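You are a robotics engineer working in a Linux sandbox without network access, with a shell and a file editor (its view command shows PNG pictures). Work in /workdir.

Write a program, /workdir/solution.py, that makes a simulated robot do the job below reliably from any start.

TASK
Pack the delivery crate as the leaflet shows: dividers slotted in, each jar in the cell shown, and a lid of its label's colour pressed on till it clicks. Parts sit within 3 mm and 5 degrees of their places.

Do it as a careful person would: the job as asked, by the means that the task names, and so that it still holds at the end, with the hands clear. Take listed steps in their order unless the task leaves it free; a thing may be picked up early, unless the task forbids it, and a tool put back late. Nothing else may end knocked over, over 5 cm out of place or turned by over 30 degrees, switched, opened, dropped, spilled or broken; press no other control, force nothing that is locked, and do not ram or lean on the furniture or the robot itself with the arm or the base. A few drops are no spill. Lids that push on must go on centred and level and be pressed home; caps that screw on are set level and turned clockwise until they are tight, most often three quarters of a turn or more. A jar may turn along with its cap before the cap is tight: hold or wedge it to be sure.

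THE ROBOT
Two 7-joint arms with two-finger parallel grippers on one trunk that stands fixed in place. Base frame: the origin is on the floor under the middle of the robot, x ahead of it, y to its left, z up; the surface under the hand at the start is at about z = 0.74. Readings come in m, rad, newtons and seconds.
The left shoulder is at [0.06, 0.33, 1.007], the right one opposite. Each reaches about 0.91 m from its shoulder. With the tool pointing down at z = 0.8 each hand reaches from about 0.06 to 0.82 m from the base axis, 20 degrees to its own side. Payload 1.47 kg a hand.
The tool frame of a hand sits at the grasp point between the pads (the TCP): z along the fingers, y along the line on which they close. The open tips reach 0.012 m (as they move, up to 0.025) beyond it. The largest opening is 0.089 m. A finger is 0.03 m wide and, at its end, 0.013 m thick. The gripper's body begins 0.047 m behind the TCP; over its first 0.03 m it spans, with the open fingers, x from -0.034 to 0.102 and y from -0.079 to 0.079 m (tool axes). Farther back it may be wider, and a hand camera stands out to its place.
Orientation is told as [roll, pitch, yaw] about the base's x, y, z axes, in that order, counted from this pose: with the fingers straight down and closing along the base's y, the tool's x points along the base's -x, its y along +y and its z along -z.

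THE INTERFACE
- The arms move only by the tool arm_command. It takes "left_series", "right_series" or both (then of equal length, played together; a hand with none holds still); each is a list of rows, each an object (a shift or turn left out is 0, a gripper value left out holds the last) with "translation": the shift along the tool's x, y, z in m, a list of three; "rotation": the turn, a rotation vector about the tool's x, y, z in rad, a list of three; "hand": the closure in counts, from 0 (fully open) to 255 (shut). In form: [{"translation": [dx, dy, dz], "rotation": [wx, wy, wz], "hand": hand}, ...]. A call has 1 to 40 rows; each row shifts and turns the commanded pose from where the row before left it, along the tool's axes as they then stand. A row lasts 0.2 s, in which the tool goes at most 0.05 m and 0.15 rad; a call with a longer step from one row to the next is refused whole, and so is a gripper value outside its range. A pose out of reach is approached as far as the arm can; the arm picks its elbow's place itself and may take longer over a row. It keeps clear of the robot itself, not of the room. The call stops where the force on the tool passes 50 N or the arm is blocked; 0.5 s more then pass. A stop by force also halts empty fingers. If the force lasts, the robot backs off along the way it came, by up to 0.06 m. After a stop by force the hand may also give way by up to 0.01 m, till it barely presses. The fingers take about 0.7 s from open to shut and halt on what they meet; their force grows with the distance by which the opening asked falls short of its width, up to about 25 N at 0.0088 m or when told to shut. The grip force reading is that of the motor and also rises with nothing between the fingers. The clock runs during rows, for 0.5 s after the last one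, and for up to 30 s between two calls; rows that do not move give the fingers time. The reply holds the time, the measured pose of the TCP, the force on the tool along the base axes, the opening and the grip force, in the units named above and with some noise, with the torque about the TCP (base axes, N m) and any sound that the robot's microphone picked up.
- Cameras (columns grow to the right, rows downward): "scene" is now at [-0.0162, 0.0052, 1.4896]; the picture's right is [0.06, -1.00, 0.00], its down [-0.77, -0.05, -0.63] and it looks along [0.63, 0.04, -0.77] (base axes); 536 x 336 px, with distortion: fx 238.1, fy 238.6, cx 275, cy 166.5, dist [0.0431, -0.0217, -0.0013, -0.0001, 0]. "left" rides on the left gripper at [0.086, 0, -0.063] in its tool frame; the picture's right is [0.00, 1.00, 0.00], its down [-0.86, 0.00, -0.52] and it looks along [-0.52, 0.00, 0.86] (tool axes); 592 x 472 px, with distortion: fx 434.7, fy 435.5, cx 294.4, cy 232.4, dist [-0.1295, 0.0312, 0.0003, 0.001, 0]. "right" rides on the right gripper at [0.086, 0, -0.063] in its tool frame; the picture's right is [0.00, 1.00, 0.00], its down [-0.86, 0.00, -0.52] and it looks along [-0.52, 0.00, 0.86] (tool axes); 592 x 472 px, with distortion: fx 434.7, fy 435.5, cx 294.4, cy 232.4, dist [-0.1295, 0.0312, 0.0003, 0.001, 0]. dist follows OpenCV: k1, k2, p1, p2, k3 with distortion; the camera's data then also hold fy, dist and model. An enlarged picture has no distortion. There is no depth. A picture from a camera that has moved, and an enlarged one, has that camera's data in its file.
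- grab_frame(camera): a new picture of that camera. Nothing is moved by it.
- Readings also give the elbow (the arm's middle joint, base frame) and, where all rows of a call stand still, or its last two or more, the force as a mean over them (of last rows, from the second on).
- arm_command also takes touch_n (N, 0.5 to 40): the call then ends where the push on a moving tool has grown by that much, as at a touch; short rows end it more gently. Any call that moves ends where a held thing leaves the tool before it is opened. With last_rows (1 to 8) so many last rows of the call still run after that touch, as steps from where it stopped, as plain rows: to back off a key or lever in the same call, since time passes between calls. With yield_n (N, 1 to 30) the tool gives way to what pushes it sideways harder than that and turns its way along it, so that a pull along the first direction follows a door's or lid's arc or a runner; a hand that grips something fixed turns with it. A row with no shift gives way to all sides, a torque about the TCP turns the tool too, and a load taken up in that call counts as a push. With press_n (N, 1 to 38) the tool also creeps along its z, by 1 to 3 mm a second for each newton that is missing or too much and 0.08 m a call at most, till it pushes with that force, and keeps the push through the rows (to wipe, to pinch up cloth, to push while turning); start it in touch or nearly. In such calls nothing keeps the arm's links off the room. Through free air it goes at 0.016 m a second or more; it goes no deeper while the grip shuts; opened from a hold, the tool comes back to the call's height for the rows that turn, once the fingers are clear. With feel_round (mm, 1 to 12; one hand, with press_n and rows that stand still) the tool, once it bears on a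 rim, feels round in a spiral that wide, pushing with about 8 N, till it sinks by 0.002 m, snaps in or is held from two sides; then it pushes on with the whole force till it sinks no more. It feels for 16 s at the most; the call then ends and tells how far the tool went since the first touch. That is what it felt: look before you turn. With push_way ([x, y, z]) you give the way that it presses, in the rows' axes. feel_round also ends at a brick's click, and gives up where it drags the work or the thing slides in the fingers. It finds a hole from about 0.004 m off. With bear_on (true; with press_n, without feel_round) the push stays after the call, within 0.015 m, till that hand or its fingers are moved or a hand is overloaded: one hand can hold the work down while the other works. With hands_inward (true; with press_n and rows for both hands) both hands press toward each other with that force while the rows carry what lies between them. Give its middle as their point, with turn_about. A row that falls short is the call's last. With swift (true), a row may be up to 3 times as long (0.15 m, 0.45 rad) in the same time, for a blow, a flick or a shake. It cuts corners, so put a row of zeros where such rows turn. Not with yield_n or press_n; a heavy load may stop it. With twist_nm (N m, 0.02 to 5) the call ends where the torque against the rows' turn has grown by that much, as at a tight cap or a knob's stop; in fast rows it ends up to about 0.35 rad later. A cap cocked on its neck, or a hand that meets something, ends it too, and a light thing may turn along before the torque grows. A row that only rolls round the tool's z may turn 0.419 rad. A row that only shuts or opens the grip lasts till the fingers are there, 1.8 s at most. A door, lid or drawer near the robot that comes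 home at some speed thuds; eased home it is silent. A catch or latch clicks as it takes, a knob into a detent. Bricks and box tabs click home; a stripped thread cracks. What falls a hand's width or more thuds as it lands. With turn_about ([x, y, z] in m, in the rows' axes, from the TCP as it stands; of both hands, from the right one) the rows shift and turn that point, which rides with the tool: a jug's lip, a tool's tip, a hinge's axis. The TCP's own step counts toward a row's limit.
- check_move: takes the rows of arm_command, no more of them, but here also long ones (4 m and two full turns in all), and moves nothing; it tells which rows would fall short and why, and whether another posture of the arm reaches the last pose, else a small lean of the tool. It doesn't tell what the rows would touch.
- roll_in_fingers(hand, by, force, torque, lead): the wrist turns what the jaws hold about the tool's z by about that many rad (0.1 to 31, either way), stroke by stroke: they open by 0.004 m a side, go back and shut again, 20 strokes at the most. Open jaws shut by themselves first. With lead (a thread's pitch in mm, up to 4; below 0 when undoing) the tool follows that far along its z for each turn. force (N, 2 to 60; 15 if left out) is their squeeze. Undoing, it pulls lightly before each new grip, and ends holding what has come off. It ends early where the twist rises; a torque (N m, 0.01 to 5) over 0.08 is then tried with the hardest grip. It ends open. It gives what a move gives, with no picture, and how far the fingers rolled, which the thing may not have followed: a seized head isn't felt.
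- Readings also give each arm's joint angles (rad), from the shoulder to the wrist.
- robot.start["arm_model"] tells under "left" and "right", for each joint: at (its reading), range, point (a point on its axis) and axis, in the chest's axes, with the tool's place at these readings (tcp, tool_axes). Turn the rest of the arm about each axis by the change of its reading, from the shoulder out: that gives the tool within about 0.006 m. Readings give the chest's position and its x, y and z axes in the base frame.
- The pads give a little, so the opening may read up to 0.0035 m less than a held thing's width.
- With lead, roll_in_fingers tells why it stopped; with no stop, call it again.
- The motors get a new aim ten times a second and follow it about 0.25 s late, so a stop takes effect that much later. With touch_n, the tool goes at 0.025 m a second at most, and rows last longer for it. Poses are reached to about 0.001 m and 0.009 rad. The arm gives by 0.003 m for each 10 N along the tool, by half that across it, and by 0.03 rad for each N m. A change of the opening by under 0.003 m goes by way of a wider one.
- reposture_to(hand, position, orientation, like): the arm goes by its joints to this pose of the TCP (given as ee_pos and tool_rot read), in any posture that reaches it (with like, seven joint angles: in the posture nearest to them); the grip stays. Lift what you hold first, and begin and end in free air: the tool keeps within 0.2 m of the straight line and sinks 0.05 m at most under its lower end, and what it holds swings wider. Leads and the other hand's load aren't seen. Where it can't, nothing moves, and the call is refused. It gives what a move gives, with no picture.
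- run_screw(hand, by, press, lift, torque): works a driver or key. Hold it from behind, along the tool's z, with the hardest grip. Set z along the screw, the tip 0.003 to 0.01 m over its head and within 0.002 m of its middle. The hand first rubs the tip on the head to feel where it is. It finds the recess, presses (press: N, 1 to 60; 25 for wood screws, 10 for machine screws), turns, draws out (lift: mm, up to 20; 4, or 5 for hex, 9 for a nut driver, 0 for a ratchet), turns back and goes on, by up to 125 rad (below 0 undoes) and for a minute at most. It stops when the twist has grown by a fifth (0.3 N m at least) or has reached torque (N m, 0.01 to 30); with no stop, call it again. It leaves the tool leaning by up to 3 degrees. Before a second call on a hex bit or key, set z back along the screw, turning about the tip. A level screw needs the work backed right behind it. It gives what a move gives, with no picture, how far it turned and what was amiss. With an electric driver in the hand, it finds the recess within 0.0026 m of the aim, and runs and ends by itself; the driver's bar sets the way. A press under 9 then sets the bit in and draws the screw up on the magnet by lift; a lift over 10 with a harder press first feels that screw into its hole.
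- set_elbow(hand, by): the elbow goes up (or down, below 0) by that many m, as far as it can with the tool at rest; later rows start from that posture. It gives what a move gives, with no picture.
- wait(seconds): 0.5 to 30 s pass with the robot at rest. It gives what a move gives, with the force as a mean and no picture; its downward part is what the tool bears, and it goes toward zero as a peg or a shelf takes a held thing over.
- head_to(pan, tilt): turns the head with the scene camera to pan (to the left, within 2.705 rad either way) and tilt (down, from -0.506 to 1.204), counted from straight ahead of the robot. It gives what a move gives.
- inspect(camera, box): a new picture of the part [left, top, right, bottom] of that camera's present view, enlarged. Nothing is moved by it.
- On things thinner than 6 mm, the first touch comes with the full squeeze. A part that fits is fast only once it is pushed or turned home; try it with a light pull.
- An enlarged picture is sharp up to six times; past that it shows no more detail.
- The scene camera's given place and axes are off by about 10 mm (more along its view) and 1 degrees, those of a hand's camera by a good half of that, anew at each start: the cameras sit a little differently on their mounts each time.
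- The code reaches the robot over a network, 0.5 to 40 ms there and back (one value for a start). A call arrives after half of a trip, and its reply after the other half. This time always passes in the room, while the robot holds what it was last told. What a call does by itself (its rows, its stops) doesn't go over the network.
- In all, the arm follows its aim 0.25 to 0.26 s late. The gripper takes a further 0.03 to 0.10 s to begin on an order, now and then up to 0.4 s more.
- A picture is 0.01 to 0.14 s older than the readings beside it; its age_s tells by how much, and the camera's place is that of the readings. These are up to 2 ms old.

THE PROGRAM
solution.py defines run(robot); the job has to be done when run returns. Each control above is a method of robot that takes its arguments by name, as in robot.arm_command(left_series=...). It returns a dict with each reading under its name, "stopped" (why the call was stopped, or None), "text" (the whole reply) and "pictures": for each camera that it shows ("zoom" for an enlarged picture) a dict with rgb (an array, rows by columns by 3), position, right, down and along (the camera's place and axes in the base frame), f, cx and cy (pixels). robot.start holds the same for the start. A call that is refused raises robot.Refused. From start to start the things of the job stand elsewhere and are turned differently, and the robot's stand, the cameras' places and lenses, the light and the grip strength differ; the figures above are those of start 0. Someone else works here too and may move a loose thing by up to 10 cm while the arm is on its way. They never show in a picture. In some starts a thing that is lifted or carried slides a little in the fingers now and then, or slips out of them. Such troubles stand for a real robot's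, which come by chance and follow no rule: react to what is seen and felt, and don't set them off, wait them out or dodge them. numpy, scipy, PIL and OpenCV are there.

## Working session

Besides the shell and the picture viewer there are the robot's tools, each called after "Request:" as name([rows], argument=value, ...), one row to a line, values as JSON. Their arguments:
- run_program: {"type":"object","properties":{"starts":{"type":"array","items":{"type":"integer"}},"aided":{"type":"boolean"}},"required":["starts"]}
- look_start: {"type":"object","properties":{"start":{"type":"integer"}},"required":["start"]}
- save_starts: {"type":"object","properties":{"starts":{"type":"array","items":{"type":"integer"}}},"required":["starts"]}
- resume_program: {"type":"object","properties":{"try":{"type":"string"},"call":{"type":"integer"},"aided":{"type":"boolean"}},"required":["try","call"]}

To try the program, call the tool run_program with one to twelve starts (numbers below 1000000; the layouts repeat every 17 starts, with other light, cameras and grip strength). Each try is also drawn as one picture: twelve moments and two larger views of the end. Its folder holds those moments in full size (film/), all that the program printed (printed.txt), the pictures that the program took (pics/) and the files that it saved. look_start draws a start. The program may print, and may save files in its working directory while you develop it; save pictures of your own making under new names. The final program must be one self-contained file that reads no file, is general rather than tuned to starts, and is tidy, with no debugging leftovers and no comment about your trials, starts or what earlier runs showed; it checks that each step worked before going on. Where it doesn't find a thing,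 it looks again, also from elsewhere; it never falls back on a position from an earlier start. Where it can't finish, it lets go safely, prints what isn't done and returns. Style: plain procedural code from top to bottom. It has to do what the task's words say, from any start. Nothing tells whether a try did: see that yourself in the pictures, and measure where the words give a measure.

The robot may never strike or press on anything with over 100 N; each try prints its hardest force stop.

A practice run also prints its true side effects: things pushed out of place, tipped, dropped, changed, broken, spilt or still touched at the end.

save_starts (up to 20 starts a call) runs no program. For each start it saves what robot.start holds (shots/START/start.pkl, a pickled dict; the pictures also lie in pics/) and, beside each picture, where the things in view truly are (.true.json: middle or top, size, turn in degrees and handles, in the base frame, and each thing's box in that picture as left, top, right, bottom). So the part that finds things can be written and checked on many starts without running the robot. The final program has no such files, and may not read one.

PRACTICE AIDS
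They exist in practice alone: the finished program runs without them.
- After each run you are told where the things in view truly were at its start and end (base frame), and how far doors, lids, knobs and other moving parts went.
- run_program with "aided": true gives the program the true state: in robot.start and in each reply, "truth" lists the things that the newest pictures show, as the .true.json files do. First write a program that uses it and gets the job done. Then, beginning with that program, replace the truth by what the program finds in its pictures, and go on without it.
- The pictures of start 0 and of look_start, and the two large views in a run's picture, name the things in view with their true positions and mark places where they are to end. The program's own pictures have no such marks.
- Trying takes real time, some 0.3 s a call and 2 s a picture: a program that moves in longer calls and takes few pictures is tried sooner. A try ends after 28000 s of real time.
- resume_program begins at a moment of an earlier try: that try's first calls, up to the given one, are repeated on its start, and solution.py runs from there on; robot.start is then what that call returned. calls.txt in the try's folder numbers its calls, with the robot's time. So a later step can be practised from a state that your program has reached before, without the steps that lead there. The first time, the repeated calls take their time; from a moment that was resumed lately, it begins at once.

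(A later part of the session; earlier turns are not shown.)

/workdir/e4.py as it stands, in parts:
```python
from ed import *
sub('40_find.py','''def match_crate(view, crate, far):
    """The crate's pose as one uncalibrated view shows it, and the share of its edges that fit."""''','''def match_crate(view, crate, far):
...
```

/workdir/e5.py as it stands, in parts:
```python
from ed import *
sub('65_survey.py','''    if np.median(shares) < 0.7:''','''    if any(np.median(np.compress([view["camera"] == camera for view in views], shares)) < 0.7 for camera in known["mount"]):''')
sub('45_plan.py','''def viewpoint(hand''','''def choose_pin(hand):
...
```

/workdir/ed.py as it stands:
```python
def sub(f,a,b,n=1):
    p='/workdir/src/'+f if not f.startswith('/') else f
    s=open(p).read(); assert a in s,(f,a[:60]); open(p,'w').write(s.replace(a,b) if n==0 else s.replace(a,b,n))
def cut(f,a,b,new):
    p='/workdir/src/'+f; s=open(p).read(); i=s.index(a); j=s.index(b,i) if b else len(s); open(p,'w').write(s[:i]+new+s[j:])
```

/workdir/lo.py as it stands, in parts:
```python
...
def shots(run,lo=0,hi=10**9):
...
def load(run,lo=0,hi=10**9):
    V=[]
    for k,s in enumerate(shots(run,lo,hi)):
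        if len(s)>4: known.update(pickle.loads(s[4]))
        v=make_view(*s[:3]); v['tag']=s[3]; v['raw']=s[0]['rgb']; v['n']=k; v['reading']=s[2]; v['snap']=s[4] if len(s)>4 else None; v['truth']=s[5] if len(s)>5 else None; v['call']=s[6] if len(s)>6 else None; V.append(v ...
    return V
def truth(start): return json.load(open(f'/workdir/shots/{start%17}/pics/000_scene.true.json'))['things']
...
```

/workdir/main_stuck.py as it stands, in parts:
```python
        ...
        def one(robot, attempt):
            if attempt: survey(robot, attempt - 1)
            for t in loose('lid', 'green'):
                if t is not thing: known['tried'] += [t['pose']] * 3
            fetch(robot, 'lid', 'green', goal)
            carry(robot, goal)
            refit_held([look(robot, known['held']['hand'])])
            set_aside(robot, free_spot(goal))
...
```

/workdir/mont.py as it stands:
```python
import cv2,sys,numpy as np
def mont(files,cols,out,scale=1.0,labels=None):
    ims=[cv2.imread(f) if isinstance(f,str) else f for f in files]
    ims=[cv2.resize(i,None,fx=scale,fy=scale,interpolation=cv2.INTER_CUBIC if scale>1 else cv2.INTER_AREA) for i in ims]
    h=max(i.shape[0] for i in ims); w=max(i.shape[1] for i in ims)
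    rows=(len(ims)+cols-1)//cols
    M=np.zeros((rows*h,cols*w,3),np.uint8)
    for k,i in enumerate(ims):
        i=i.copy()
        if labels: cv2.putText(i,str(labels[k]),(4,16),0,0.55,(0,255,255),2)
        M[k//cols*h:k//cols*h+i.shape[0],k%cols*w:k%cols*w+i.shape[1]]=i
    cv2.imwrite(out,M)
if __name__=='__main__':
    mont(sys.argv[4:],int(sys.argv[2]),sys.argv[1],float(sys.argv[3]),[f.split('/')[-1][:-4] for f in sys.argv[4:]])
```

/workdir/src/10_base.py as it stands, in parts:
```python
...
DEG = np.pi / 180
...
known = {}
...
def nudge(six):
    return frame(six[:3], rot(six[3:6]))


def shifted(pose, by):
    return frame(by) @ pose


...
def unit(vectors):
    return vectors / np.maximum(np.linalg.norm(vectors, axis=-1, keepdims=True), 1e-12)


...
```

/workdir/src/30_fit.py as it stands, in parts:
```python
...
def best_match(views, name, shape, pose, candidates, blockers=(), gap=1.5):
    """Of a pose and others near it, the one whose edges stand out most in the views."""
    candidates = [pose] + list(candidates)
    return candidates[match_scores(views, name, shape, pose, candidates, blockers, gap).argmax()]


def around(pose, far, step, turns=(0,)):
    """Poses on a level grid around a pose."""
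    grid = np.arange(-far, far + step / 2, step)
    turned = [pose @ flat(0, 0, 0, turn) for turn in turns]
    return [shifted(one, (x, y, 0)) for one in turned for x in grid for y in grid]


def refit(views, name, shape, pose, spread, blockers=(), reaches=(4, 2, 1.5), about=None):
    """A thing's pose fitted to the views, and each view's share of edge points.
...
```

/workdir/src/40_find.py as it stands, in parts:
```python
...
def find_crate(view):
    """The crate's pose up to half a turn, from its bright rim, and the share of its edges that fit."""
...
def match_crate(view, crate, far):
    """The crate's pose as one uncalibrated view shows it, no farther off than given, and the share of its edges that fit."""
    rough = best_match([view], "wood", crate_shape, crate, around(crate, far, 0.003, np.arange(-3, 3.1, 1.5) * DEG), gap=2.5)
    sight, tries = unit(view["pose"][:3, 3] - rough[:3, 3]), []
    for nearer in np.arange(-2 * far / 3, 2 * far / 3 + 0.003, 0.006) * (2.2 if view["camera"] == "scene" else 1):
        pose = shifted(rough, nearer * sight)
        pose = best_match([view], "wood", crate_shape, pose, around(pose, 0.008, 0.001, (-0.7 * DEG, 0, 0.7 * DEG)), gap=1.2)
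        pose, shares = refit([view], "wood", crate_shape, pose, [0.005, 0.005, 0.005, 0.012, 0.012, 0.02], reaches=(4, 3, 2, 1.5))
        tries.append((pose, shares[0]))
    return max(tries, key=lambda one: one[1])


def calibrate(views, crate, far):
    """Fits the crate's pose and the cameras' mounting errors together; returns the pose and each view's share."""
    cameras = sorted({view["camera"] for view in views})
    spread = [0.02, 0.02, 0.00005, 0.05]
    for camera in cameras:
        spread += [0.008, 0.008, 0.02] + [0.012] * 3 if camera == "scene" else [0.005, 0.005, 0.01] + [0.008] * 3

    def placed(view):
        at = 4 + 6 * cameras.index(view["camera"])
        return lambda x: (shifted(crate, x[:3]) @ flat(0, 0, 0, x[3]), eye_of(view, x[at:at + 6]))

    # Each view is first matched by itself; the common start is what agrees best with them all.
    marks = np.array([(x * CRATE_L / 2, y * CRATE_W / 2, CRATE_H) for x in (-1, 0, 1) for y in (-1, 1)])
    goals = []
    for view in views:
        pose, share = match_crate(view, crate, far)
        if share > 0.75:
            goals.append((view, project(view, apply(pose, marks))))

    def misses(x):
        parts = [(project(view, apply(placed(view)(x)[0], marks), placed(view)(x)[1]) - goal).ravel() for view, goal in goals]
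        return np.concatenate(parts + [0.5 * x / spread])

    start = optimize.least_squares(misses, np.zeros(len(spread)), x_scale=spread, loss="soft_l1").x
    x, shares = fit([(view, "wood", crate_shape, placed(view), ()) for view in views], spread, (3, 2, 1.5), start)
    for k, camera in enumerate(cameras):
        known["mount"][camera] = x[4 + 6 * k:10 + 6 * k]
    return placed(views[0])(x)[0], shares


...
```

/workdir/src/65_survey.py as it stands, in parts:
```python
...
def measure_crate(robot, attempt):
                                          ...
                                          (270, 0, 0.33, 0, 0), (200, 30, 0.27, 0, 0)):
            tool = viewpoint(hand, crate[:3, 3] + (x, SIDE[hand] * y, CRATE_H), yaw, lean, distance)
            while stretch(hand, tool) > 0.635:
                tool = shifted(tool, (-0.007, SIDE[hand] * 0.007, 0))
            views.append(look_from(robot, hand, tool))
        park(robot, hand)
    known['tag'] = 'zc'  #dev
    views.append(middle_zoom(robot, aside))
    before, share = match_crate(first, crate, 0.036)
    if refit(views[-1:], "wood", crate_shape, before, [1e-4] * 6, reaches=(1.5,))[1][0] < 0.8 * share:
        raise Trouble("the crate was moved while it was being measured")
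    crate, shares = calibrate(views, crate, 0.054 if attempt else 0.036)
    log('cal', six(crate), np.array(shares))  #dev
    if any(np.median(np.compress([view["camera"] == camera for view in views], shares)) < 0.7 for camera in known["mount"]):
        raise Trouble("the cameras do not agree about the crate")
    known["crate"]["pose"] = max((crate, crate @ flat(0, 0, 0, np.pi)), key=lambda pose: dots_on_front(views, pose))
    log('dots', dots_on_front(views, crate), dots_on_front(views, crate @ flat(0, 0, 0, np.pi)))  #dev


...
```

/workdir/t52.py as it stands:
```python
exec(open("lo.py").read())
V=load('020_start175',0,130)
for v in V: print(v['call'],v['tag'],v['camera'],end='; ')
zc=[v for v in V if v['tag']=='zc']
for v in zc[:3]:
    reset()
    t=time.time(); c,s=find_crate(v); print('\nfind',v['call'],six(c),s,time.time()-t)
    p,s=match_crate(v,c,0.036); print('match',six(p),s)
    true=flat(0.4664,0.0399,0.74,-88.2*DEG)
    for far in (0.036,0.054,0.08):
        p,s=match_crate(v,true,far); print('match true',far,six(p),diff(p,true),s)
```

```bash
cd /workdir; grep -h " cal \[" runs/0{14,15,16,17,18,19,20}_*/log.txt | cut -c1-150 | sort -u | head -80; cat lg.sh
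```

```text
  56.3 #29 cal [498.53  17.53 739.94  -0.    -0.   -90.64] [0.86 0.9  0.94 0.95 0.86 0.94 0.96 0.92 0.85 0.97 0.95]
  57.0 #29 cal [498.52  17.53 739.95  -0.    -0.   -90.59] [0.81 0.9  0.92 0.95 0.84 0.94 0.96 0.91 0.85 0.93 0.96]
  57.0 #29 cal [519.43 -49.99 739.91  -0.    -0.   -90.12] [0.96 0.97 0.98 0.96 0.9  0.93 0.96 0.99 0.96 0.96 0.97]
  57.1 #29 cal [447.91 -61.77 739.96   0.     0.   -87.84] [0.96 0.97 0.98 0.81 0.86 0.91 0.98 0.98 0.98 0.99 0.98]
  57.6 #29 cal [519.35 -50.79 739.94   0.     0.   -89.89] [0.98 0.99 0.99 0.65 0.98 0.95 0.98 0.98 0.97 0.99 0.97]
  58.0 #29 cal [518.56 -58.23 739.93   0.     0.   -89.61] [0.94 0.97 0.99 0.94 0.52 0.92 0.97 1.   0.94 0.99 0.98]
  58.3 #29 cal [518.11 -57.87 739.95   0.     0.   -89.49] [0.93 0.99 0.99 0.82 0.61 0.78 0.98 0.94 0.94 0.91 0.95]
  58.3 #30 cal [466.74  41.45 739.96   0.     0.   -87.97] [0.98 0.99 0.99 0.88 0.65 0.87 0.98 1.   0.94 0.97 0.98]
  58.3 #30 cal [499.71  16.94 739.93  -0.    -0.   -90.46] [0.87 0.95 0.96 0.93 0.86 0.95 0.97 0.9  0.85 0.98 0.96]
  59.3 #30 cal [517.95 -58.86 739.92   0.     0.   -89.69] [0.93 0.99 0.99 0.88 0.9  0.91 0.99 0.87 0.97 0.99 0.97]
  59.5 #31 cal [508.26  -9.33 739.9   -0.    -0.   -90.64] [0.97 0.98 1.   0.98 0.97 0.93 0.97 0.99 0.94 0.98 0.98]
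  59.6 #31 cal [498.46  18.   739.95  -0.    -0.   -90.62] [0.82 0.95 0.97 0.96 0.96 0.89 0.95 0.98 0.86 0.99 0.94]
  59.8 #31 cal [504.61  38.99 739.93   0.     0.   -87.7 ] [0.98 0.92 0.98 0.93 0.86 0.92 0.96 0.98 0.91 0.94 0.95]
  59.9 #31 cal [508.71  -9.78 739.93  -0.    -0.   -90.84] [0.95 0.96 0.97 0.92 0.95 0.96 0.96 0.97 0.94 0.98 0.98]
  60.2 #31 cal [493.38 -56.12 739.94   0.     0.   -89.18] [0.89 0.86 0.96 0.87 0.75 0.93 0.96 0.96 0.9  0.97 0.97]
  60.2 #31 cal [499.35  17.39 739.92  -0.    -0.   -90.53] [0.82 0.86 0.94 0.94 0.94 0.95 0.95 0.95 0.84 0.96 0.94]
  60.3 #31 cal [ 456.79 -103.77  739.9    -0.     -0.    -97.4 ] [0.97 0.96 0.99 0.93 0.94 0.94 0.96 1.   0.95 0.96 0.98]
  60.3 #31 cal [499.45  16.66 739.91  -0.    -0.   -90.65] [0.86 0.93 0.92 0.97 0.87 0.94 0.95 0.88 0.84 0.98 0.94]
  60.6 #31 cal [469.29   0.67 739.9    0.     0.   -89.98] [0.93 0.97 0.98 0.83 0.72 0.9  0.98 0.99 0.94 0.97 0.98]
  60.6 #31 cal [519.11 -50.2  739.94  -0.    -0.   -90.04] [0.97 0.96 0.96 0.93 0.8  0.98 0.98 0.99 0.96 0.97 0.98]
  61.0 #32 cal [509.2   -9.3  739.91  -0.    -0.   -90.64] [0.88 0.92 0.98 0.83 0.96 0.97 0.95 0.99 0.97 0.97 0.98]
  61.1 #32 cal [499.01 -59.89 739.91  -0.    -0.   -90.18] [0.97 0.99 1.   0.95 0.98 0.94 0.98 0.99 0.95 0.99 0.97]
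  61.7 #32 cal [499.5   16.8  739.91  -0.    -0.   -90.68] [0.86 0.95 0.92 0.96 0.93 0.93 0.97 0.86 0.83 0.97 0.94]
  62.3 #29 cal [453.43  -0.95 739.94   0.     0.   -87.46] [0.97 0.97 0.98 0.89 0.98 0.89 0.98 0.98 0.93 0.97 0.98]
  62.8 #32 cal [499.02 -58.62 739.96   0.     0.   -89.97] [0.94 0.99 0.99 0.95 0.51 0.95 0.99 0.99 0.96 0.98 0.96]
  63.1 #33 cal [499.62  16.89 739.95  -0.    -0.   -90.56] [0.86 0.95 0.97 0.93 0.79 0.96 0.97 0.97 0.85 0.96 0.96]
  63.3 #33 cal [519.19  50.68 739.93  -0.    -0.   -90.02] [0.94 0.98 0.97 0.95 0.93 0.95 0.97 0.99 0.95 0.98 0.96]
  63.7 #33 cal [499.36  17.37 739.92  -0.    -0.   -90.56] [0.84 0.85 0.95 0.95 0.88 0.94 0.96 0.88 0.84 0.97 0.95]
  64.0 #33 cal [483.67  35.22 739.92  -0.    -0.   -90.64] [0.94 0.99 0.99 0.86 0.72 0.84 0.98 0.99 0.94 0.91 0.97]
  64.3 #31 cal [519.37  50.43 739.9    0.     0.   -89.96] [0.86 0.93 0.98 0.91 0.85 0.95 0.96 0.99 0.92 0.95 0.98]
  64.4 #30 cal [499.07  17.49 739.95  -0.    -0.   -90.42] [0.87 0.97 0.98 0.97 0.54 0.94 0.95 0.95 0.84 0.98 0.97]
  65.0 #34 cal [483.74  35.3  739.93  -0.    -0.   -90.72] [0.97 0.99 0.99 0.87 0.49 0.69 0.96 0.99 0.95 0.98 0.95]
  65.0 #34 cal [498.83  17.53 739.91  -0.    -0.   -90.62] [0.86 0.94 0.98 0.94 0.85 0.86 0.95 0.92 0.86 0.95 0.94]
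  65.3 #34 cal [499.4   16.63 739.92  -0.    -0.   -90.55] [0.87 0.95 0.85 0.97 0.94 0.96 0.95 0.85 0.84 0.97 0.94]
  65.7 #35 cal [512.97 -52.78 739.93  -0.    -0.   -90.98] [0.96 1.   0.98 0.91 0.88 0.8  0.97 0.92 0.97 0.98 0.97]
  66.8 #35 cal [524.62  42.11 739.93  -0.    -0.   -95.68] [0.97 0.96 0.99 0.93 0.96 0.95 0.98 0.99 0.94 0.97 0.97]
  67.3 #35 cal [513.31 -53.6  739.95  -0.    -0.   -90.81] [0.88 0.97 0.97 0.88 0.91 0.92 0.97 1.   0.94 0.97 0.96]
  67.6 #37 cal [498.67  17.62 739.93  -0.    -0.   -90.53] [0.76 0.93 0.91 0.76 0.86 0.74 0.89 0.91 0.81 0.87 0.93]
  68.1 #35 cal [484.43  35.25 739.93  -0.    -0.   -90.6 ] [0.97 0.98 0.97 0.85 0.95 0.86 0.97 0.99 0.96 0.96 0.96]
  68.4 #37 cal [469.72   0.51 739.91   0.     0.   -89.96] [0.97 0.98 0.99 0.87 0.81 0.84 0.97 0.99 0.95 0.98 0.98]
  68.4 #37 cal [498.59  17.66 739.89  -0.    -0.   -90.58] [0.78 0.92 0.94 0.82 0.87 0.81 0.91 0.88 0.83 0.79 0.93]
  68.8 #37 cal [498.49  16.4  739.93  -0.    -0.   -90.57] [0.89 0.97 0.98 0.92 0.64 0.96 0.96 0.87 0.86 0.97 0.95]
  68.9 #41 cal [508.48  -9.67 739.91  -0.    -0.   -90.69] [0.98 0.97 0.99 0.96 0.97 0.97 0.96 0.98 0.97 0.96 0.99]
  69.9 #41 cal [466.8   40.23 739.93   0.     0.   -88.  ] [0.97 0.99 0.98 0.87 0.98 0.97 0.98 0.99 0.96 0.99 0.97]
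  71.2 #39 cal [503.71  39.28 739.9    0.     0.   -87.83] [0.96 0.97 0.96 0.94 0.96 0.88 0.97 0.98 0.95 0.98 0.96]
  71.8 #39 cal [498.28 -59.38 739.9   -0.    -0.   -90.05] [0.96 0.94 0.98 0.94 0.91 0.94 0.97 0.99 0.95 0.96 0.96]
  72.7 #43 cal [519.39 -49.75 739.9   -0.    -0.   -90.07] [0.97 0.99 0.97 0.92 0.97 0.91 0.99 0.99 0.99 0.99 0.97]
  73.1 #36 cal [466.46  39.91 739.92   0.     0.   -88.22] [0.96 0.97 0.96 0.92 0.9  0.97 0.95 0.98 0.94 0.97 0.34]
  73.1 #40 cal [493.86 -56.83 739.91   0.     0.   -89.08] [0.98 0.97 0.97 0.93 0.97 0.98 0.98 0.99 0.98 0.99 0.97]
  75.3 #45 cal [498.49 -59.74 739.91  -0.    -0.   -90.12] [0.96 0.94 0.98 0.84 0.96 0.96 0.97 0.98 0.94 0.98 0.96]
  75.4 #41 cal [512.54 -54.12 739.95  -0.    -0.   -91.14] [0.97 0.97 0.99 0.95 0.97 0.94 0.97 0.99 0.93 0.97 0.97]
  77.6 #47 cal [499.41  17.4  739.95  -0.    -0.   -90.58] [0.83 0.86 0.92 0.94 0.52 0.94 0.96 0.97 0.83 0.97 0.95]
  81.6 #49 cal [519.74 -49.41 739.88   0.     0.   -89.94] [0.93 0.97 0.97 0.96 0.66 0.93 0.96 0.99 0.94 0.97 0.81]
 162.6 #68 cal [466.38  39.83 739.93   0.     0.   -88.18] [0.96 0.92 0.98 0.9  0.69 0.97 0.97 0.95 0.95 0.96 0.37]
 247.2 #96 cal [466.32  39.78 739.93   0.     0.   -88.09] [0.96 0.93 0.97 0.89 0.83 0.97 0.97 0.98 0.94 0.97 0.34]
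 333.8 #124 cal [466.41  39.91 739.94   0.     0.   -88.21] [0.96 0.95 0.96 0.93 0.84 0.97 0.97 0.98 0.94 0.97 0.74]
#!/bin/sh
sed -E 's/stop=stopped in row [0-9]+ \([a-z]+ hand\): //; s/the force on the tool changed by as much as was asked.*tool got/TOUCH/; s/ +/ /g; s/np.float64//g' runs/$1/log.txt
```

```bash
cd /workdir; cp -r src tmp/src_ctx9; grep -l "0.94 0.97 0.81\]" runs/*/log.txt; cat ed.py; python3 - <<'E'
from ed import *
cut('40_find.py','    rough = best_match([view], "wood", crate_shape, crate, around(crate, far, 0.003','def calibrate','''    sight, best = unit(view["pose"][:3, 3] - crate[:3, 3]), (crate, 0)
    for nearer in sorted(np.arange(-2 * far / 3, 2 * far / 3 + 0.003, 0.006) * (2.2 if view["camera"] == "scene" else 1), key=abs):
        pose = shifted(crate, nearer * sight)
        pose = best_match([view], "wood", crate_shape, pose, around(pose, far, 0.003, np.arange(-3, 3.1, 1.5) * DEG), gap=2.5)
        pose = best_match([view], "wood", crate_shape, pose, around(pose, 0.008, 0.001, (-0.7 * DEG, 0, 0.7 * DEG)), gap=1.2)
        pose, shares = refit([view], "wood", crate_shape, pose, [0.005, 0.005, 0.005, 0.012, 0.012, 0.02], reaches=(4, 3, 2, 1.5))
        best = max(best, (pose, shares[0]), key=lambda one: one[1])
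        if best[1] > 0.94:
            break
    return best


''')
E
sed -n 58,82p src/40_find.py; python3 t52.py | tail -18
```

```text
runs/014_start35/log.txt
def sub(f,a,b,n=1):
    p='/workdir/src/'+f if not f.startswith('/') else f
    s=open(p).read(); assert a in s,(f,a[:60]); open(p,'w').write(s.replace(a,b) if n==0 else s.replace(a,b,n))
def cut(f,a,b,new):
    p='/workdir/src/'+f; s=open(p).read(); i=s.index(a); j=s.index(b,i) if b else len(s); open(p,'w').write(s[:i]+new+s[j:])
    red, _, blue = np.moveaxis(sample(view["rgb"], pixels), -1, 0)
    pale = np.tanh(blue / np.percentile(blue, 80)) * np.clip(blue / (red + 0.01), 0, 0.7) * in_picture(view, pixels)
    guesses = best_overlays(pale, grid, np.arange(-30, 31, 1.5), border, TABLE)
    return best_fitting(view, "glass", tray_shape, guesses[:2], 0.016, ON_TABLE, 1.5)


def match_crate(view, crate, far):
    """The crate's pose as one uncalibrated view shows it, no farther off than given, and the share of its edges that fit."""
    sight, best = unit(view["pose"][:3, 3] - crate[:3, 3]), (crate, 0)
    for nearer in sorted(np.arange(-2 * far / 3, 2 * far / 3 + 0.003, 0.006) * (2.2 if view["camera"] == "scene" else 1), key=abs):
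        pose = shifted(crate, nearer * sight)
        pose = best_match([view], "wood", crate_shape, pose, around(pose, far, 0.003, np.arange(-3, 3.1, 1.5) * DEG), gap=2.5)
        pose = best_match([view], "wood", crate_shape, pose, around(pose, 0.008, 0.001, (-0.7 * DEG, 0, 0.7 * DEG)), gap=1.2)
        pose, shares = refit([view], "wood", crate_shape, pose, [0.005, 0.005, 0.005, 0.012, 0.012, 0.02], reaches=(4, 3, 2, 1.5))
        best = max(best, (pose, shares[0]), key=lambda one: one[1])
        if best[1] > 0.94:
            break
    return best


def calibrate(views, crate, far):
    """Fits the crate's pose and the cameras' mounting errors together; returns the pose and each view's share."""
    cameras = sorted({view["camera"] for view in views})
    spread = [0.02, 0.02, 0.00005, 0.05]
    for camera in cameras:
0 None left; 0 None right; 0 None scene; 5 zc scene; 7 cal left; 9 cal left; 11 cal left; 13 cal left; 15 cal left; 23 cal right; 25 cal right; 27 cal right; 29 cal right; 31 cal right; 36 zc scene; 37 zc scene; 41 cal left; 43 cal left; 45 cal left; 47 cal left; 49 cal left; 55 cal right; 57 cal right; 59 cal right; 61 cal right; 65 cal right; 68 zc scene; 69 zc scene; 71 cal left; 73 cal left; 75 cal left; 77 cal left; 79 cal left; 85 cal right; 87 cal right; 89 cal right; 91 cal right; 93 cal right; 96 zc scene; 97 zc scene; 99 cal left; 101 cal left; 103 cal left; 105 cal left; 107 cal left; 111 cal right; 113 cal right; 115 cal right; 117 cal right; 119 cal right; 124 zc scene; 125 zf scene; 126 zc scene; 127 zc scene; 128 zs scene; 129 zs scene; 
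find 5 [478.58  17.63 740.     0.     0.   -88.71] 0.9903474903474904 7.427059650421143
match [466.86  17.14 757.64   0.15  -1.4  -88.64] 0.9903474903474904
match true 0.036 [466.86  17.14 757.64   0.14  -1.4  -88.65] [  0.46 -22.76  17.64  -0.79  -1.    -0.45] 0.9903474903474904
match true 0.054 [466.86  17.14 757.64   0.14  -1.4  -88.65] [  0.46 -22.76  17.64  -0.79  -1.    -0.45] 0.9903474903474904
match true 0.08 [466.84  17.14 757.67   0.14  -1.4  -88.65] [  0.44 -22.76  17.67  -0.79  -1.    -0.45] 0.9903474903474904

find 36 [478.58  17.65 740.     0.     0.   -88.71] 0.9903474903474904 8.385211944580078
match [466.88  17.15 757.62   0.14  -1.41 -88.65] 0.9903474903474904
match true 0.036 [466.88  17.15 757.62   0.14  -1.41 -88.65] [  0.48 -22.75  17.62  -0.8   -1.    -0.45] 0.9903474903474904
match true 0.054 [466.88  17.15 757.62   0.14  -1.41 -88.65] [  0.48 -22.75  17.62  -0.8   -1.    -0.45] 0.9903474903474904
match true 0.08 [466.85  17.15 757.66   0.13  -1.41 -88.65] [  0.45 -22.75  17.66  -0.8   -1.    -0.45] 0.9903474903474904

find 37 [478.53  17.55 740.     0.     0.   -88.75] 0.9903474903474904 7.699909925460815
match [466.81  17.06 757.65   0.11  -1.44 -88.68] 0.9903474903474904
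match true 0.036 [466.8   17.05 757.65   0.1   -1.44 -88.68] [  0.4  -22.85  17.65  -0.84  -1.    -0.49] 0.9903474903474904
match true 0.054 [466.8   17.05 757.65   0.1   -1.44 -88.68] [  0.4  -22.85  17.65  -0.84  -1.    -0.49] 0.9903474903474904
match true 0.08 [466.77  17.05 757.69   0.1   -1.44 -88.68] [  0.37 -22.85  17.69  -0.84  -0.99  -0.49] 0.9903474903474904
```

```bash
cd /workdir; python3 - <<'E'
from ed import *
sub('65_survey.py','''    before, share = match_crate(first, crate, 0.036)
    if refit(views[-1:], "wood", crate_shape, before, [1e-4] * 6, reaches=(1.5,))[1][0] < 0.8 * share:''','''    before, share = match_crate(first, crate, 0.036)
    if refit(views[-1:], "wood", crate_shape, before, [1e-4] * 6, reaches=(1.5,))[1][0] < 0.8 * share:''')
sub('65_survey.py','''    if any(np.median(np.compress([view["camera"] == camera for view in views], shares)) < 0.7 for camera in known["mount"]):
''','''    if min(np.median(np.reshape(shares[:-1], (2, -1)), 1)) < 0.7 or shares[-1] < max(0.9 * share, 0.85 - 0.03 * attempt):
''')
E
cat > t51.py <<'E'
exec(open("lo.py").read())
from multiprocessing import Pool
def one(a):
    run,seed=a
    V=[v for v in load(run,1,60) if v['tag'] in('zc','cal')]; V=V[:12]
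    V[-1]['tag']
    S=shots(run,60,130)
    mounts=pickle.loads(S[-1][4])['mount']; g=np.random.default_rng(seed)
    err={c:g.normal(size=6)*(np.array([.006,.006,.016,.012,.012,.012]) if c=='scene' else np.array([.004,.004,.0075,.007,.007,.007]))*1.5*(seed>0) for c in mounts}
    if seed>0:
        for v in V: v['pose']=v['pose']@nudge(mounts[v['camera']])@nudge(err[v['camera']])
    known['mount']={c:np.zeros(6) for c in mounts}
    T=[t for t in truth(int(run.split('start')[1])) if 'crate' in t['name']][0]
    t=time.time(); crate,share=find_crate(V[0]); t=time.time()-t
    o='%s err z %s find %.2f %s %.0fs'%(run,np.array([e[2]*1e3 for e in err.values()]).round(),share,(crate[:2,3]-T['centre'][:2])*1e3,t)
    try:
        before,s=match_crate(V[0],crate,0.036); same=refit(V[-1:], "wood", crate_shape, before, [1e-4] * 6, reaches=(1.5,))[1][0]/s
        t=time.time(); p,sh=calibrate(V[1:],crate,0.036); o+=' alone %.2f same %.2f cal %s min %.2f med %.2f scene %.2f %.0fs'%(s,same,(p[:2,3]-T['centre'][:2])*1e3,min(sh),np.median(sh),sh[-1],time.time()-t)
    except Exception as e: o+=repr(e)
    return o
runs=[os.path.basename(r) for r in sorted(glob.glob('runs/020_*'))]
with Pool(2) as p:
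    for o in p.imap(one,[('020_start175',0),('014_start35',0)]+[(r,k+1) for k,r in enumerate(runs) if '175' not in r]): print(o,flush=True)
E
python3 t51.py
```

```text
020_start175 err z [ 0. -0. -0.] find 0.99 [ 11.58 -22.37] 10s alone 0.99 same 1.00 cal [-0.54 -0.09] min 0.90 med 0.96 scene 0.99 21smultiprocessing.pool.RemoteTraceback: 
"""
Traceback (most recent call last):
  File "/workdir/t51.py", line 6, in one
    V[-1]['tag']
    ~^^^^
IndexError: list index out of range
"""

The above exception was the direct cause of the following exception:

Traceback (most recent call last):
  File "/workdir/t51.py", line 23, in <module>
    for o in p.imap(one,[('020_start175',0),('014_start35',0)]+[(r,k+1) for k,r in enumerate(runs) if '175' not in r]): print(o,flush=True)
             ~~~~~~^^^^^^^^^^^^^^^^^^^^^^^^^^^^^^^^^^^^^^^^^^^^^^^^^^^^^^^^^^^^^^^^^^^^^^^^^^^^^^^^^^^^^^^^^^^^^^^^^^^
IndexError: list index out of range
```

```bash
cd /workdir; sed -i "s/,('014_start35',0)//" t51.py; python3 t51.py
```

```text
020_start175 err z [ 0. -0. -0.] find 0.99 [ 11.58 -22.37] 9s alone 0.99 same 1.00 cal [-0.54 -0.09] min 0.90 med 0.96 scene 0.99 18s
020_start172 err z [  4.   4. -12.] find 0.98 [13.71  4.99] 10s alone 0.98 same 1.00 cal [ 0.2 -0.3] min 0.84 med 0.97 scene 0.98 12s
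020_start174 err z [-5.  3. 11.] find 0.97 [ 6.27 -7.6 ] 3s alone 0.97 same 1.00 cal [-0.57  0.01] min 0.91 med 0.96 scene 0.97 15s
020_start176 err z [ 19. -18. -36.] find 0.84 [31.94 35.76] 16s alone 0.99 same 1.00 cal [-0.63  0.43] min 0.83 med 0.94 scene 0.99 50s
020_start178 err z [-3.  8.  5.] find 0.98 [-48.9    9.48] 6s alone 0.98 same 1.00 cal [-28.76  12.97] min 0.08 med 0.17 scene 0.98 61s
020_start179 err z [-29.   3. -14.] find 0.98 [ 19.24 -12.32] 8s alone 0.98 same 1.00 cal [0.55 0.77] min 0.51 med 0.97 scene 0.98 47s
020_start180 err z [-3. -6. -1.] find 0.98 [24.71 17.2 ] 3s alone 0.98 same 1.00 cal [-0.2  -0.77] min 0.93 med 0.96 scene 0.98 18s
020_start181 err z [-15.  11. -16.] find 0.95 [-6.81 -6.02] 3s alone 0.95 same 1.00 cal [-0.26  0.3 ] min 0.49 med 0.96 scene 0.95 30s
020_start182 err z [-19.  -4.  20.] find 0.97 [-20.14  14.83] 6s alone 0.97 same 0.99 cal [-0.04  1.22] min 0.80 med 0.96 scene 0.97 30s
020_start184 err z [ -9.   5. -23.] find 0.95 [-23.27  -8.84] 3s alone 0.95 same 1.00 cal [-0.51 -0.6 ] min 0.64 med 0.95 scene 0.95 23s
020_start186 err z [14.  8. -9.] find 0.98 [  7.33 -19.53] 4s alone 0.98 same 1.00 cal [0.43 0.05] min 0.89 med 0.97 scene 0.98 28s
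020_start201 err z [  8.  -1. -22.] find 0.88 [24.76  6.5 ] 7s alone 0.97 same 1.00 cal [0.07 0.49] min 0.54 med 0.95 scene 0.96 33s
```

```bash
cd /workdir; cat src/45_plan.py
```

```text
# ---------------------------------------------------------------- choosing poses for the hands

def rim_points(length, width, z, corner=0.0):
    corners = [(-length / 2, -width / 2, z), (length / 2, -width / 2, z), (length / 2, width / 2, z), (-length / 2, width / 2, z)]
    points = np.vstack([line(a, b, UP, 0.005, 0)[:, :3] for a, b in zip(corners, corners[1:] + corners)])
    inner = np.array([length / 2 - corner, width / 2 - corner, z])
    core = np.clip(points, -inner, inner)
    return core + corner * unit(points - core)


def round_points(radius, high):
    rings = [(radius, z) for z in np.linspace(0, high, int(high / 0.012) + 2)] + [(radius / 2, 0), (radius / 2, high)]
    return np.vstack([arc(min(r, NECK_R) if z > NECK_Z else r, z, 0, 2 * np.pi, 0, 0, int(1200 * r))[:, :3] for r, z in rings])


def divider_kind(length, tips):
    boxes = functools.partial(divider_boxes, length)
    return {"boxes": boxes, "points": points_in(boxes(np.eye(4)), 0.009), "shape": divider_shape(length),
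            "size": (length, THICK, HIGH), "tips": tips, "lean": 45}


def round_kind(radius, high, shape, tips, lean):
    return {"boxes": functools.partial(round_boxes, radius, high), "points": round_points(radius, high), "shape": shape,
            "size": (2 * radius, 2 * radius, high), "tips": tips, "lean": lean}


# For each kind of thing: the boxes that may hide what is behind it, and points on it that the hands keep clear of.
# For the parts also: their shape in pictures, their size, the height of the finger tips above their foot,
# and how far the hand may lean while putting them in place.
KINDS = {
    "long divider": divider_kind(LONG, 0.016),
    "short divider": divider_kind(SHORT, 0.018),
    "jar": round_kind(JAR_R, JAR_H, band_shape, 0.048, 15),
    "lid": round_kind(LID_R, LID_H, lid_shape, 0.002, 20),
    "crate": {"boxes": crate_boxes,
              "points": np.vstack([rim_points(CRATE_L - inset, CRATE_W - inset, z)
                                   for inset in (0, 2 * (WALL + LINER)) for z in (CRATE_H / 2, CRATE_H)])},
    "tray": {"boxes": lambda pose: [],
             "points": np.vstack([rim_points(TRAY_L - inset, TRAY_W - inset, TRAY_H, 0.015) for inset in (0, 0.012)])},
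    "rack": {"boxes": lambda pose: [], "points": points_in(rack_boxes(np.eye(4)), 0.011)},
    "leaflet": {"boxes": leaflet_boxes, "points": points_in(leaflet_boxes(np.eye(4)), 0.012)},
}


def obstacles(near, skip):
    """Points on the known things round a pose, and where the fingers have met something."""
    points = [apply(thing["pose"], KINDS[thing["kind"]]["points"]) for thing in known["things"] if thing is not skip]
    points = np.vstack(points + known["felt"])
    return points[np.linalg.norm(points[:, :2] - near[:2, 3], axis=1) < 0.35]


def clearance(tool, points, width, shut=None):
    """How far a hand stays from the nearest of the points, up to ROOM; below zero if it meets them or the table."""
    near, least = apply(inverse(tool), points), ROOM
    near = near[(np.abs(near[:, :2]) < 0.115).all(1)]
    for k, (pose, half) in enumerate(hand_boxes(np.eye(4), width, shut=shut)):
        # The finger tips come down gently and may graze what a part rests on.
        middle = pose[:3, 3] - UP * (0.002 if k >= 4 else 0)
        if apply(tool, middle)[2] - np.abs(tool[2, :3]) @ half < TABLE + (0 if k >= 4 else ROOM):
            return -1.0
        beyond = np.abs(near - middle) - half
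        least = np.min(np.linalg.norm(beyond.clip(0), axis=1) + beyond.max(1).clip(None, 0), initial=least)
    return least


def tool_at(place, yaw, lean=0.0):
    """A tool pose. Its camera lies opposite to the yaw's heading; a lean tips the fingers towards the camera."""
    return frame(place, rot(UP * yaw) @ DOWN @ rot((0, lean, 0)))


def tip_and_yaw(hand, tool):
    """A tool's turn, split into the tipping of its axis and the yaw that the wrist has wound up."""
    axis = np.cross(-UP, tool[:3, 2])
    tip = unit(axis) * tipping(tool)
    middle = SIDE[hand] * 160 * DEG
    return tip, middle + wrap(yaw_of(rot(-tip) @ tool[:3, :3] @ DOWN) - middle)


def tipping(tool):
    """The angle between a tool's axis and straight down."""
    return np.pi - tilt_of(tool)


def stretch(hand, tool):
    """How far the arm's wrist is from its shoulder with the tool at a pose."""
    way = apply(tool, (0, 0, -0.247)) - SHOULDER[hand]
    along = way @ tool[:3, 2]
    return np.hypot(along, np.sqrt(way @ way - along ** 2) - 0.076)


def best_tool(hand, options, thing, width, shut=None, rise=RISE, yaw=None):
    """Of (cost, tool) options, the one that is cheap, clear of other things and in reach, also when raised.

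    Returns its merit and the tool; the tool is None if no option will do.
    """
    points, best = obstacles(options[0][1], thing), (-np.inf, None)
    for cost, tool in options:
        wound = tip_and_yaw(hand, tool)[1]
        reach = max(stretch(hand, shifted(tool, UP * up)) for up in (0, rise))
        cost += 0.003 * reach + 0.0004 * abs(wound - (SIDE[hand] * 135 * DEG if yaw is None else yaw))
        if ROOM - cost > best[0] and 0.25 < reach < 0.638 and abs(SIDE[hand] * wound - 160 * DEG) < 135 * DEG:
            room = clearance(tool, points, width, shut)
            if room > 0.001 and room - cost > best[0]:
                best = (room - cost, tool)
    return best


def to_take(width):
    """The fingers' opening for going round a thing of this width."""
    return max(width + 0.012, 0.022)


def to_leave(width):
    """The fingers' opening for drawing off it."""
    return max(width + 0.009, 0.016)


def turns_of(kind):
    """The turns about its own z that leave a part as it is."""
    return np.arange(0, 360, 7.5 if kind in ROUND else 180) * DEG


def stance(kind, pose):
    """How a part lies: "standing", "upside down" or "lying", a frame under it whose z points up through it, and
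    its size along that frame's axes."""
    length, thick, high = KINDS[kind]["size"]
    pose = upright(pose) if tilt_of(pose) < 6 * DEG else pose
    rising = pose[2, :3]
    if abs(rising[2]) > (np.cos(50 * DEG) if kind in ROUND else abs(rising[1])):
        name, x, z, size = "standing" if rising[2] > 0 else "upside down", (1, 0, 0), UP * np.sign(rising[2]), (length, thick, high)
    elif kind in ROUND:
        name, x, z, size = "lying", UP, unit(rising * (1, 1, 0)), (high, thick, length)
    else:
        name, x, z, size = "lying", (1, 0, 0), unit(rising * (0, 1, 0)), (length, high, thick)
    return name, pose @ frame(UP * high / 2 - z * size[2] / 2, np.c_[x, np.cross(z, x), z]), size


def grasps(kind, pose, lean, anyhow=False):
    """The (cost, tool) options that would grip a part at a pose.

    A part that does not stand is taken near an end, which leaves room for the other hand.
    With anyhow, a divider may also be taken at other places and less deeply.
    """
    name, base, (length, width, high) = stance(kind, pose)
    tips = 0.001 + high / 10 if name == "lying" else KINDS[kind]["tips"]
    end, options = max(length / 2 - 0.023, 0), []
    for turn in (0, np.pi) if name == "lying" else turns_of(kind):
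        if kind in DIVIDERS and name != "standing":
            places = [(0, np.array((s * end, 0, 0))) for s in (-1, 1)]
        elif name == "lying":
            places = [(0, np.array((-end, 0, 0)))]
        else:
            places = [(0, heading(turn) * (0.033 if kind == "short divider" else -min(0.008, 0.025 * np.sin(lean))))]
        if anyhow and kind in DIVIDERS:
            others = (0.085, end, end + 0.016) if kind == "long divider" else (end, end + 0.016)
            places += [(0.005, np.array((s * x, 0, 0))) for x in others for s in (-1, 1)]
            places += [(cost + 0.002, place + UP * 0.012) for cost, place in places if name != "lying"]
        for cost, place in places:
            tool = base @ tool_at(place + UP * (tips + 0.015 * np.sin(lean)), turn, lean) @ frame(-UP * finger_reach(width))
            options.append((cost + 0.008 * tipping(tool), tool))
    return options


def choose_grasp(thing, goal=None):
    """The merit, hand and tool pose of the best grasp with which the thing can also be put at the goal."""
    kind, best = thing["kind"], (-np.inf, None, None)
    name, _, (_, width, _) = stance(kind, thing["pose"])
    if goal is not None and name != "standing":
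        return best
    for lean in np.arange(0, 61 if goal is None else KINDS[kind]["lean"] + 1, 5) * DEG:
        taking = grasps(kind, thing["pose"], lean, goal is None)
        for hand in SIDE:
            # A divider that lies flat is best passed on with its upper edge towards the other hand.
            options = [(cost + 0.004 * (SIDE[hand] * tool[:3, 1] @ thing["pose"][:3, 2] < -0.5), tool) for cost, tool in taking]
            merit, tool = best_tool(hand, options, thing, to_take(width), width)
            if goal is not None and merit + ROOM > best[0]:
                merit += best_tool(hand, grasps(kind, goal, lean), thing, to_leave(width), width, goal_rise(goal))[0]
            elif goal is not None:
                continue
            if merit > best[0]:
                best = (merit, hand, tool)
    return best


def goal_rise(goal):
    """How far above a goal the thing for it is carried."""
    return max(TABLE + RISE - goal[2, 3], 0.04)


def choose_placing(goal):
    """The tool pose that sets the held thing at a goal, turned as suits the hand; None if there is none."""
    hand, thing, hold, width = (known["held"][key] for key in ("hand", "thing", "hold", "width"))
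    options = [(0, goal @ flat(0, 0, 0, turn) @ inverse(hold)) for turn in turns_of(thing["kind"])]
    if tipping(options[0][1]) > 70 * DEG:
        return None
    return best_tool(hand, options, thing, to_leave(width), width, goal_rise(goal), tip_and_yaw(hand, tool_of(hand))[1])[1]


def choose_meeting():
    """The poses at which the holding hand offers its part in the air and the other hand takes it as if it stood."""
    giver, thing, hold, width = (known["held"][key] for key in ("hand", "thing", "hold", "width"))
    kind, standing = thing["kind"], frame(UP * 2 * TABLE)
    giving, middle = standing @ inverse(hold), standing @ frame(UP * KINDS[kind]["size"][2] / 2)
    points = points_in(hand_boxes(giving, to_take(width), shut=width), 0.008)
    across, best = KINDS[kind]["size"][1], (-np.inf, None, None)
    for lean in (0, 10 * DEG, 20 * DEG):
        for cost, taking in grasps(kind, standing, lean)[::3 if kind in ROUND else 1]:
            room = clearance(taking, points, to_take(across) + 0.006, across)
            # The hands come from their own sides, and the pair may be rolled about the line between them.
            between = unit(apply(giving, -UP * 0.5) - apply(taking, -UP * 0.5)) * SIDE[giver]
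            aside = unit(np.cross(between, (0.6, 0.7, 0.4)))
            facing = inverse(frame(middle[:3, 3], np.c_[aside, between, np.cross(aside, between)]))
            for roll in np.arange(0, 360 if room > 0.002 else 0, 15) * DEG:
                tools = [frame(MEETING, rot((0, roll, 0))) @ facing @ tool for tool in (giving, taking)]
                merit = room - cost + sum(best_tool(hand, [(0.01 * tipping(tool), tool)], thing, width, rise=0)[0]
                                          for hand, tool in zip((giver, OTHER[giver]), tools))
                if merit > best[0]:
                    best = (merit, *tools)
    return best[1:]


def choose_pusher(thing, way, far):
    """The hand and tool pose that would push a part along a way with the side of the shut finger tips; or None."""
    own = apply(thing["pose"], KINDS[thing["kind"]]["points"])
    middle, low, top = own.mean(0), own[:, 2].min(), own[:, 2].max()
    in_line = own[np.abs((own - middle) @ np.cross(UP, way)) < 0.018]
    last = in_line[(in_line @ way).argmin()]
    behind = middle + way * ((last - middle) @ way - 0.021)
    ahead, options = obstacles(thing["pose"], thing), []
    for z, (turn, lean) in itertools.product(np.linspace(low + 0.003, top - 0.0025, 5), ((np.pi, 0), (0, 0), (0, 0.25), (0, 0.5))):
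        tool = tool_at((*behind[:2], z + 0.015 * np.sin(lean)), np.arctan2(way[1], way[0]) + turn, lean) @ frame(-UP * finger_reach(0))
        if z < low + 0.035 and all(clearance(shifted(tool, way * step), ahead, 0) > 0.001 for step in np.arange(0.02, far + 0.02, 0.02)):
            options.append((0.02 * lean + 0.3 * (z - low), tool))
    if not options:
        return None
    (_, tool), hand = max(((best_tool(hand, options, None, 0), hand) for hand in SIDE), key=lambda option: option[0][0])
    return None if tool is None else (hand, tool)


def choose_shove(thing):
    """The way, distance, hand and tool pose of a push that brings a part to where it can be gripped, or else into the open."""
    pose, own = thing["pose"], apply(thing["pose"], KINDS[thing["kind"]]["points"])
    others = obstacles(pose, thing)
    others, outline = others[others[:, 2] > own[:, 2].min() + 0.002, :2], spatial.KDTree(own[:, :2])

    def crowding(shift, within):
        return np.exp(-(outline.query(others - shift[:2], distance_upper_bound=3 * within)[0] / within) ** 2).sum()

    ways = [heading(yaw_of(pose) + turn * DEG) for turn in range(0, 360, 15 if thing["kind"] in ROUND else 90)]
    ways.sort(key=lambda way: crowding(0.025 * way, 0.015))
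    fallback = None
    try:
        for far in (0.015, 0.03, 0.05, 0.07, 0.1, 0.13):
            ways = [way for way in ways if crowding(far * way, 0.004) < 1.2 * crowding(0 * way, 0.004) + 2 and (own + far * way)[:, 0].mean() > 0.42]
            for way in ways[:8]:
                thing["pose"] = pose
                pusher = choose_pusher(thing, way, far + 0.01)
                if pusher is not None:
                    thing["pose"] = shifted(pose, far * way)
                    if choose_grasp(thing)[1] is not None:
                        return way, far + 0.01, *pusher
                    if far <= 0.05 and (fallback is None or far > fallback[1]):
                        fallback = (way, far, *pusher)
    finally:
        thing["pose"] = pose
    if fallback is None:
        raise Trouble(f"there is no way to grip the {thing['kind']}")
    return fallback


def choose_pin(hand):
    """The tool pose at which a hand's shut finger tips would hold down the tray next to the other hand; or None."""
    other = tool_of(OTHER[hand])
    spots = [spot for spot in tray_spots(0.03) if apart(spot, other) < 0.16]
    beside = np.vstack([points_in(hand_boxes(shifted(other, -UP * up), WIDE_OPEN, 0.01), 0.01) for up in (0, 0.07)])
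    options = []
    for spot, lean in itertools.product(spots, (0, 0.4, 0.7, 0.9)):
        place = spot[:3, 3] + UP * (0.004 + 0.015 * np.sin(lean))
        tool = tool_at(place, np.arctan2(*(SHOULDER[hand] - place)[1::-1]), lean) @ frame(-UP * finger_reach(0))
        if stretch(hand, tool) < 0.64 and clearance(tool, beside, 0) > 0.001:
            options.append((0.2 * apart(spot, other), tool))
    return best_tool(hand, options, None, 0, rise=0.07)[1] if options else None


def tray_spots(margin):
    """Places all over the trays' floors, this far or farther from their edges."""
    half = np.array([TRAY_L, TRAY_W]) / 2 - margin
    return [frame(place) for tray in things_of("tray") for place in apply(tray["pose"], level_grid(-half, half, 0.015, TRAY_FLOOR).reshape(-1, 3))]


def viewpoint(hand, target, yaw, lean, distance):
    """A tool pose whose camera has the target in the part of its picture that the fingers leave free."""
    tool = tool_at((0, 0, 0), SIDE[hand] * yaw * DEG, lean * DEG)
    return shifted(tool, target - apply(tool, CAMERA_AT + distance * np.array([-np.sin(24 * DEG), 0, np.cos(24 * DEG)])))


def choose_viewpoint(hand, thing, yaw):
    """A tool pose from which the hand's camera sees a thing aslant, with as little as may be in the way."""
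    target = thing["pose"][:3, 3] + UP * (ROUND[thing["kind"]]["seen"] if thing["kind"] in ROUND else HIGH)
    blockers, options = solids(thing["pose"], thing), []
    for turn, (lean, distance, cost) in itertools.product(range(30, 300, 15), ((-12, 0.25, 0), (0, 0.25, 0.002), (62, 0.31, 0.004))):
        tool = viewpoint(hand, target, turn, lean, distance)
        eye = apply(tool, CAMERA_AT)
        near = target + [JAR_R * heading(np.arctan2(*(eye - target)[1::-1]) + aside) - UP * 0.005 for aside in (-0.9, 0, 0.9)]
        options.append((cost + 0.006 * hidden(near, eye, blockers).mean(), tool))
    return best_tool(hand, options, None, WIDE_OPEN, rise=0, yaw=yaw)[1]
```

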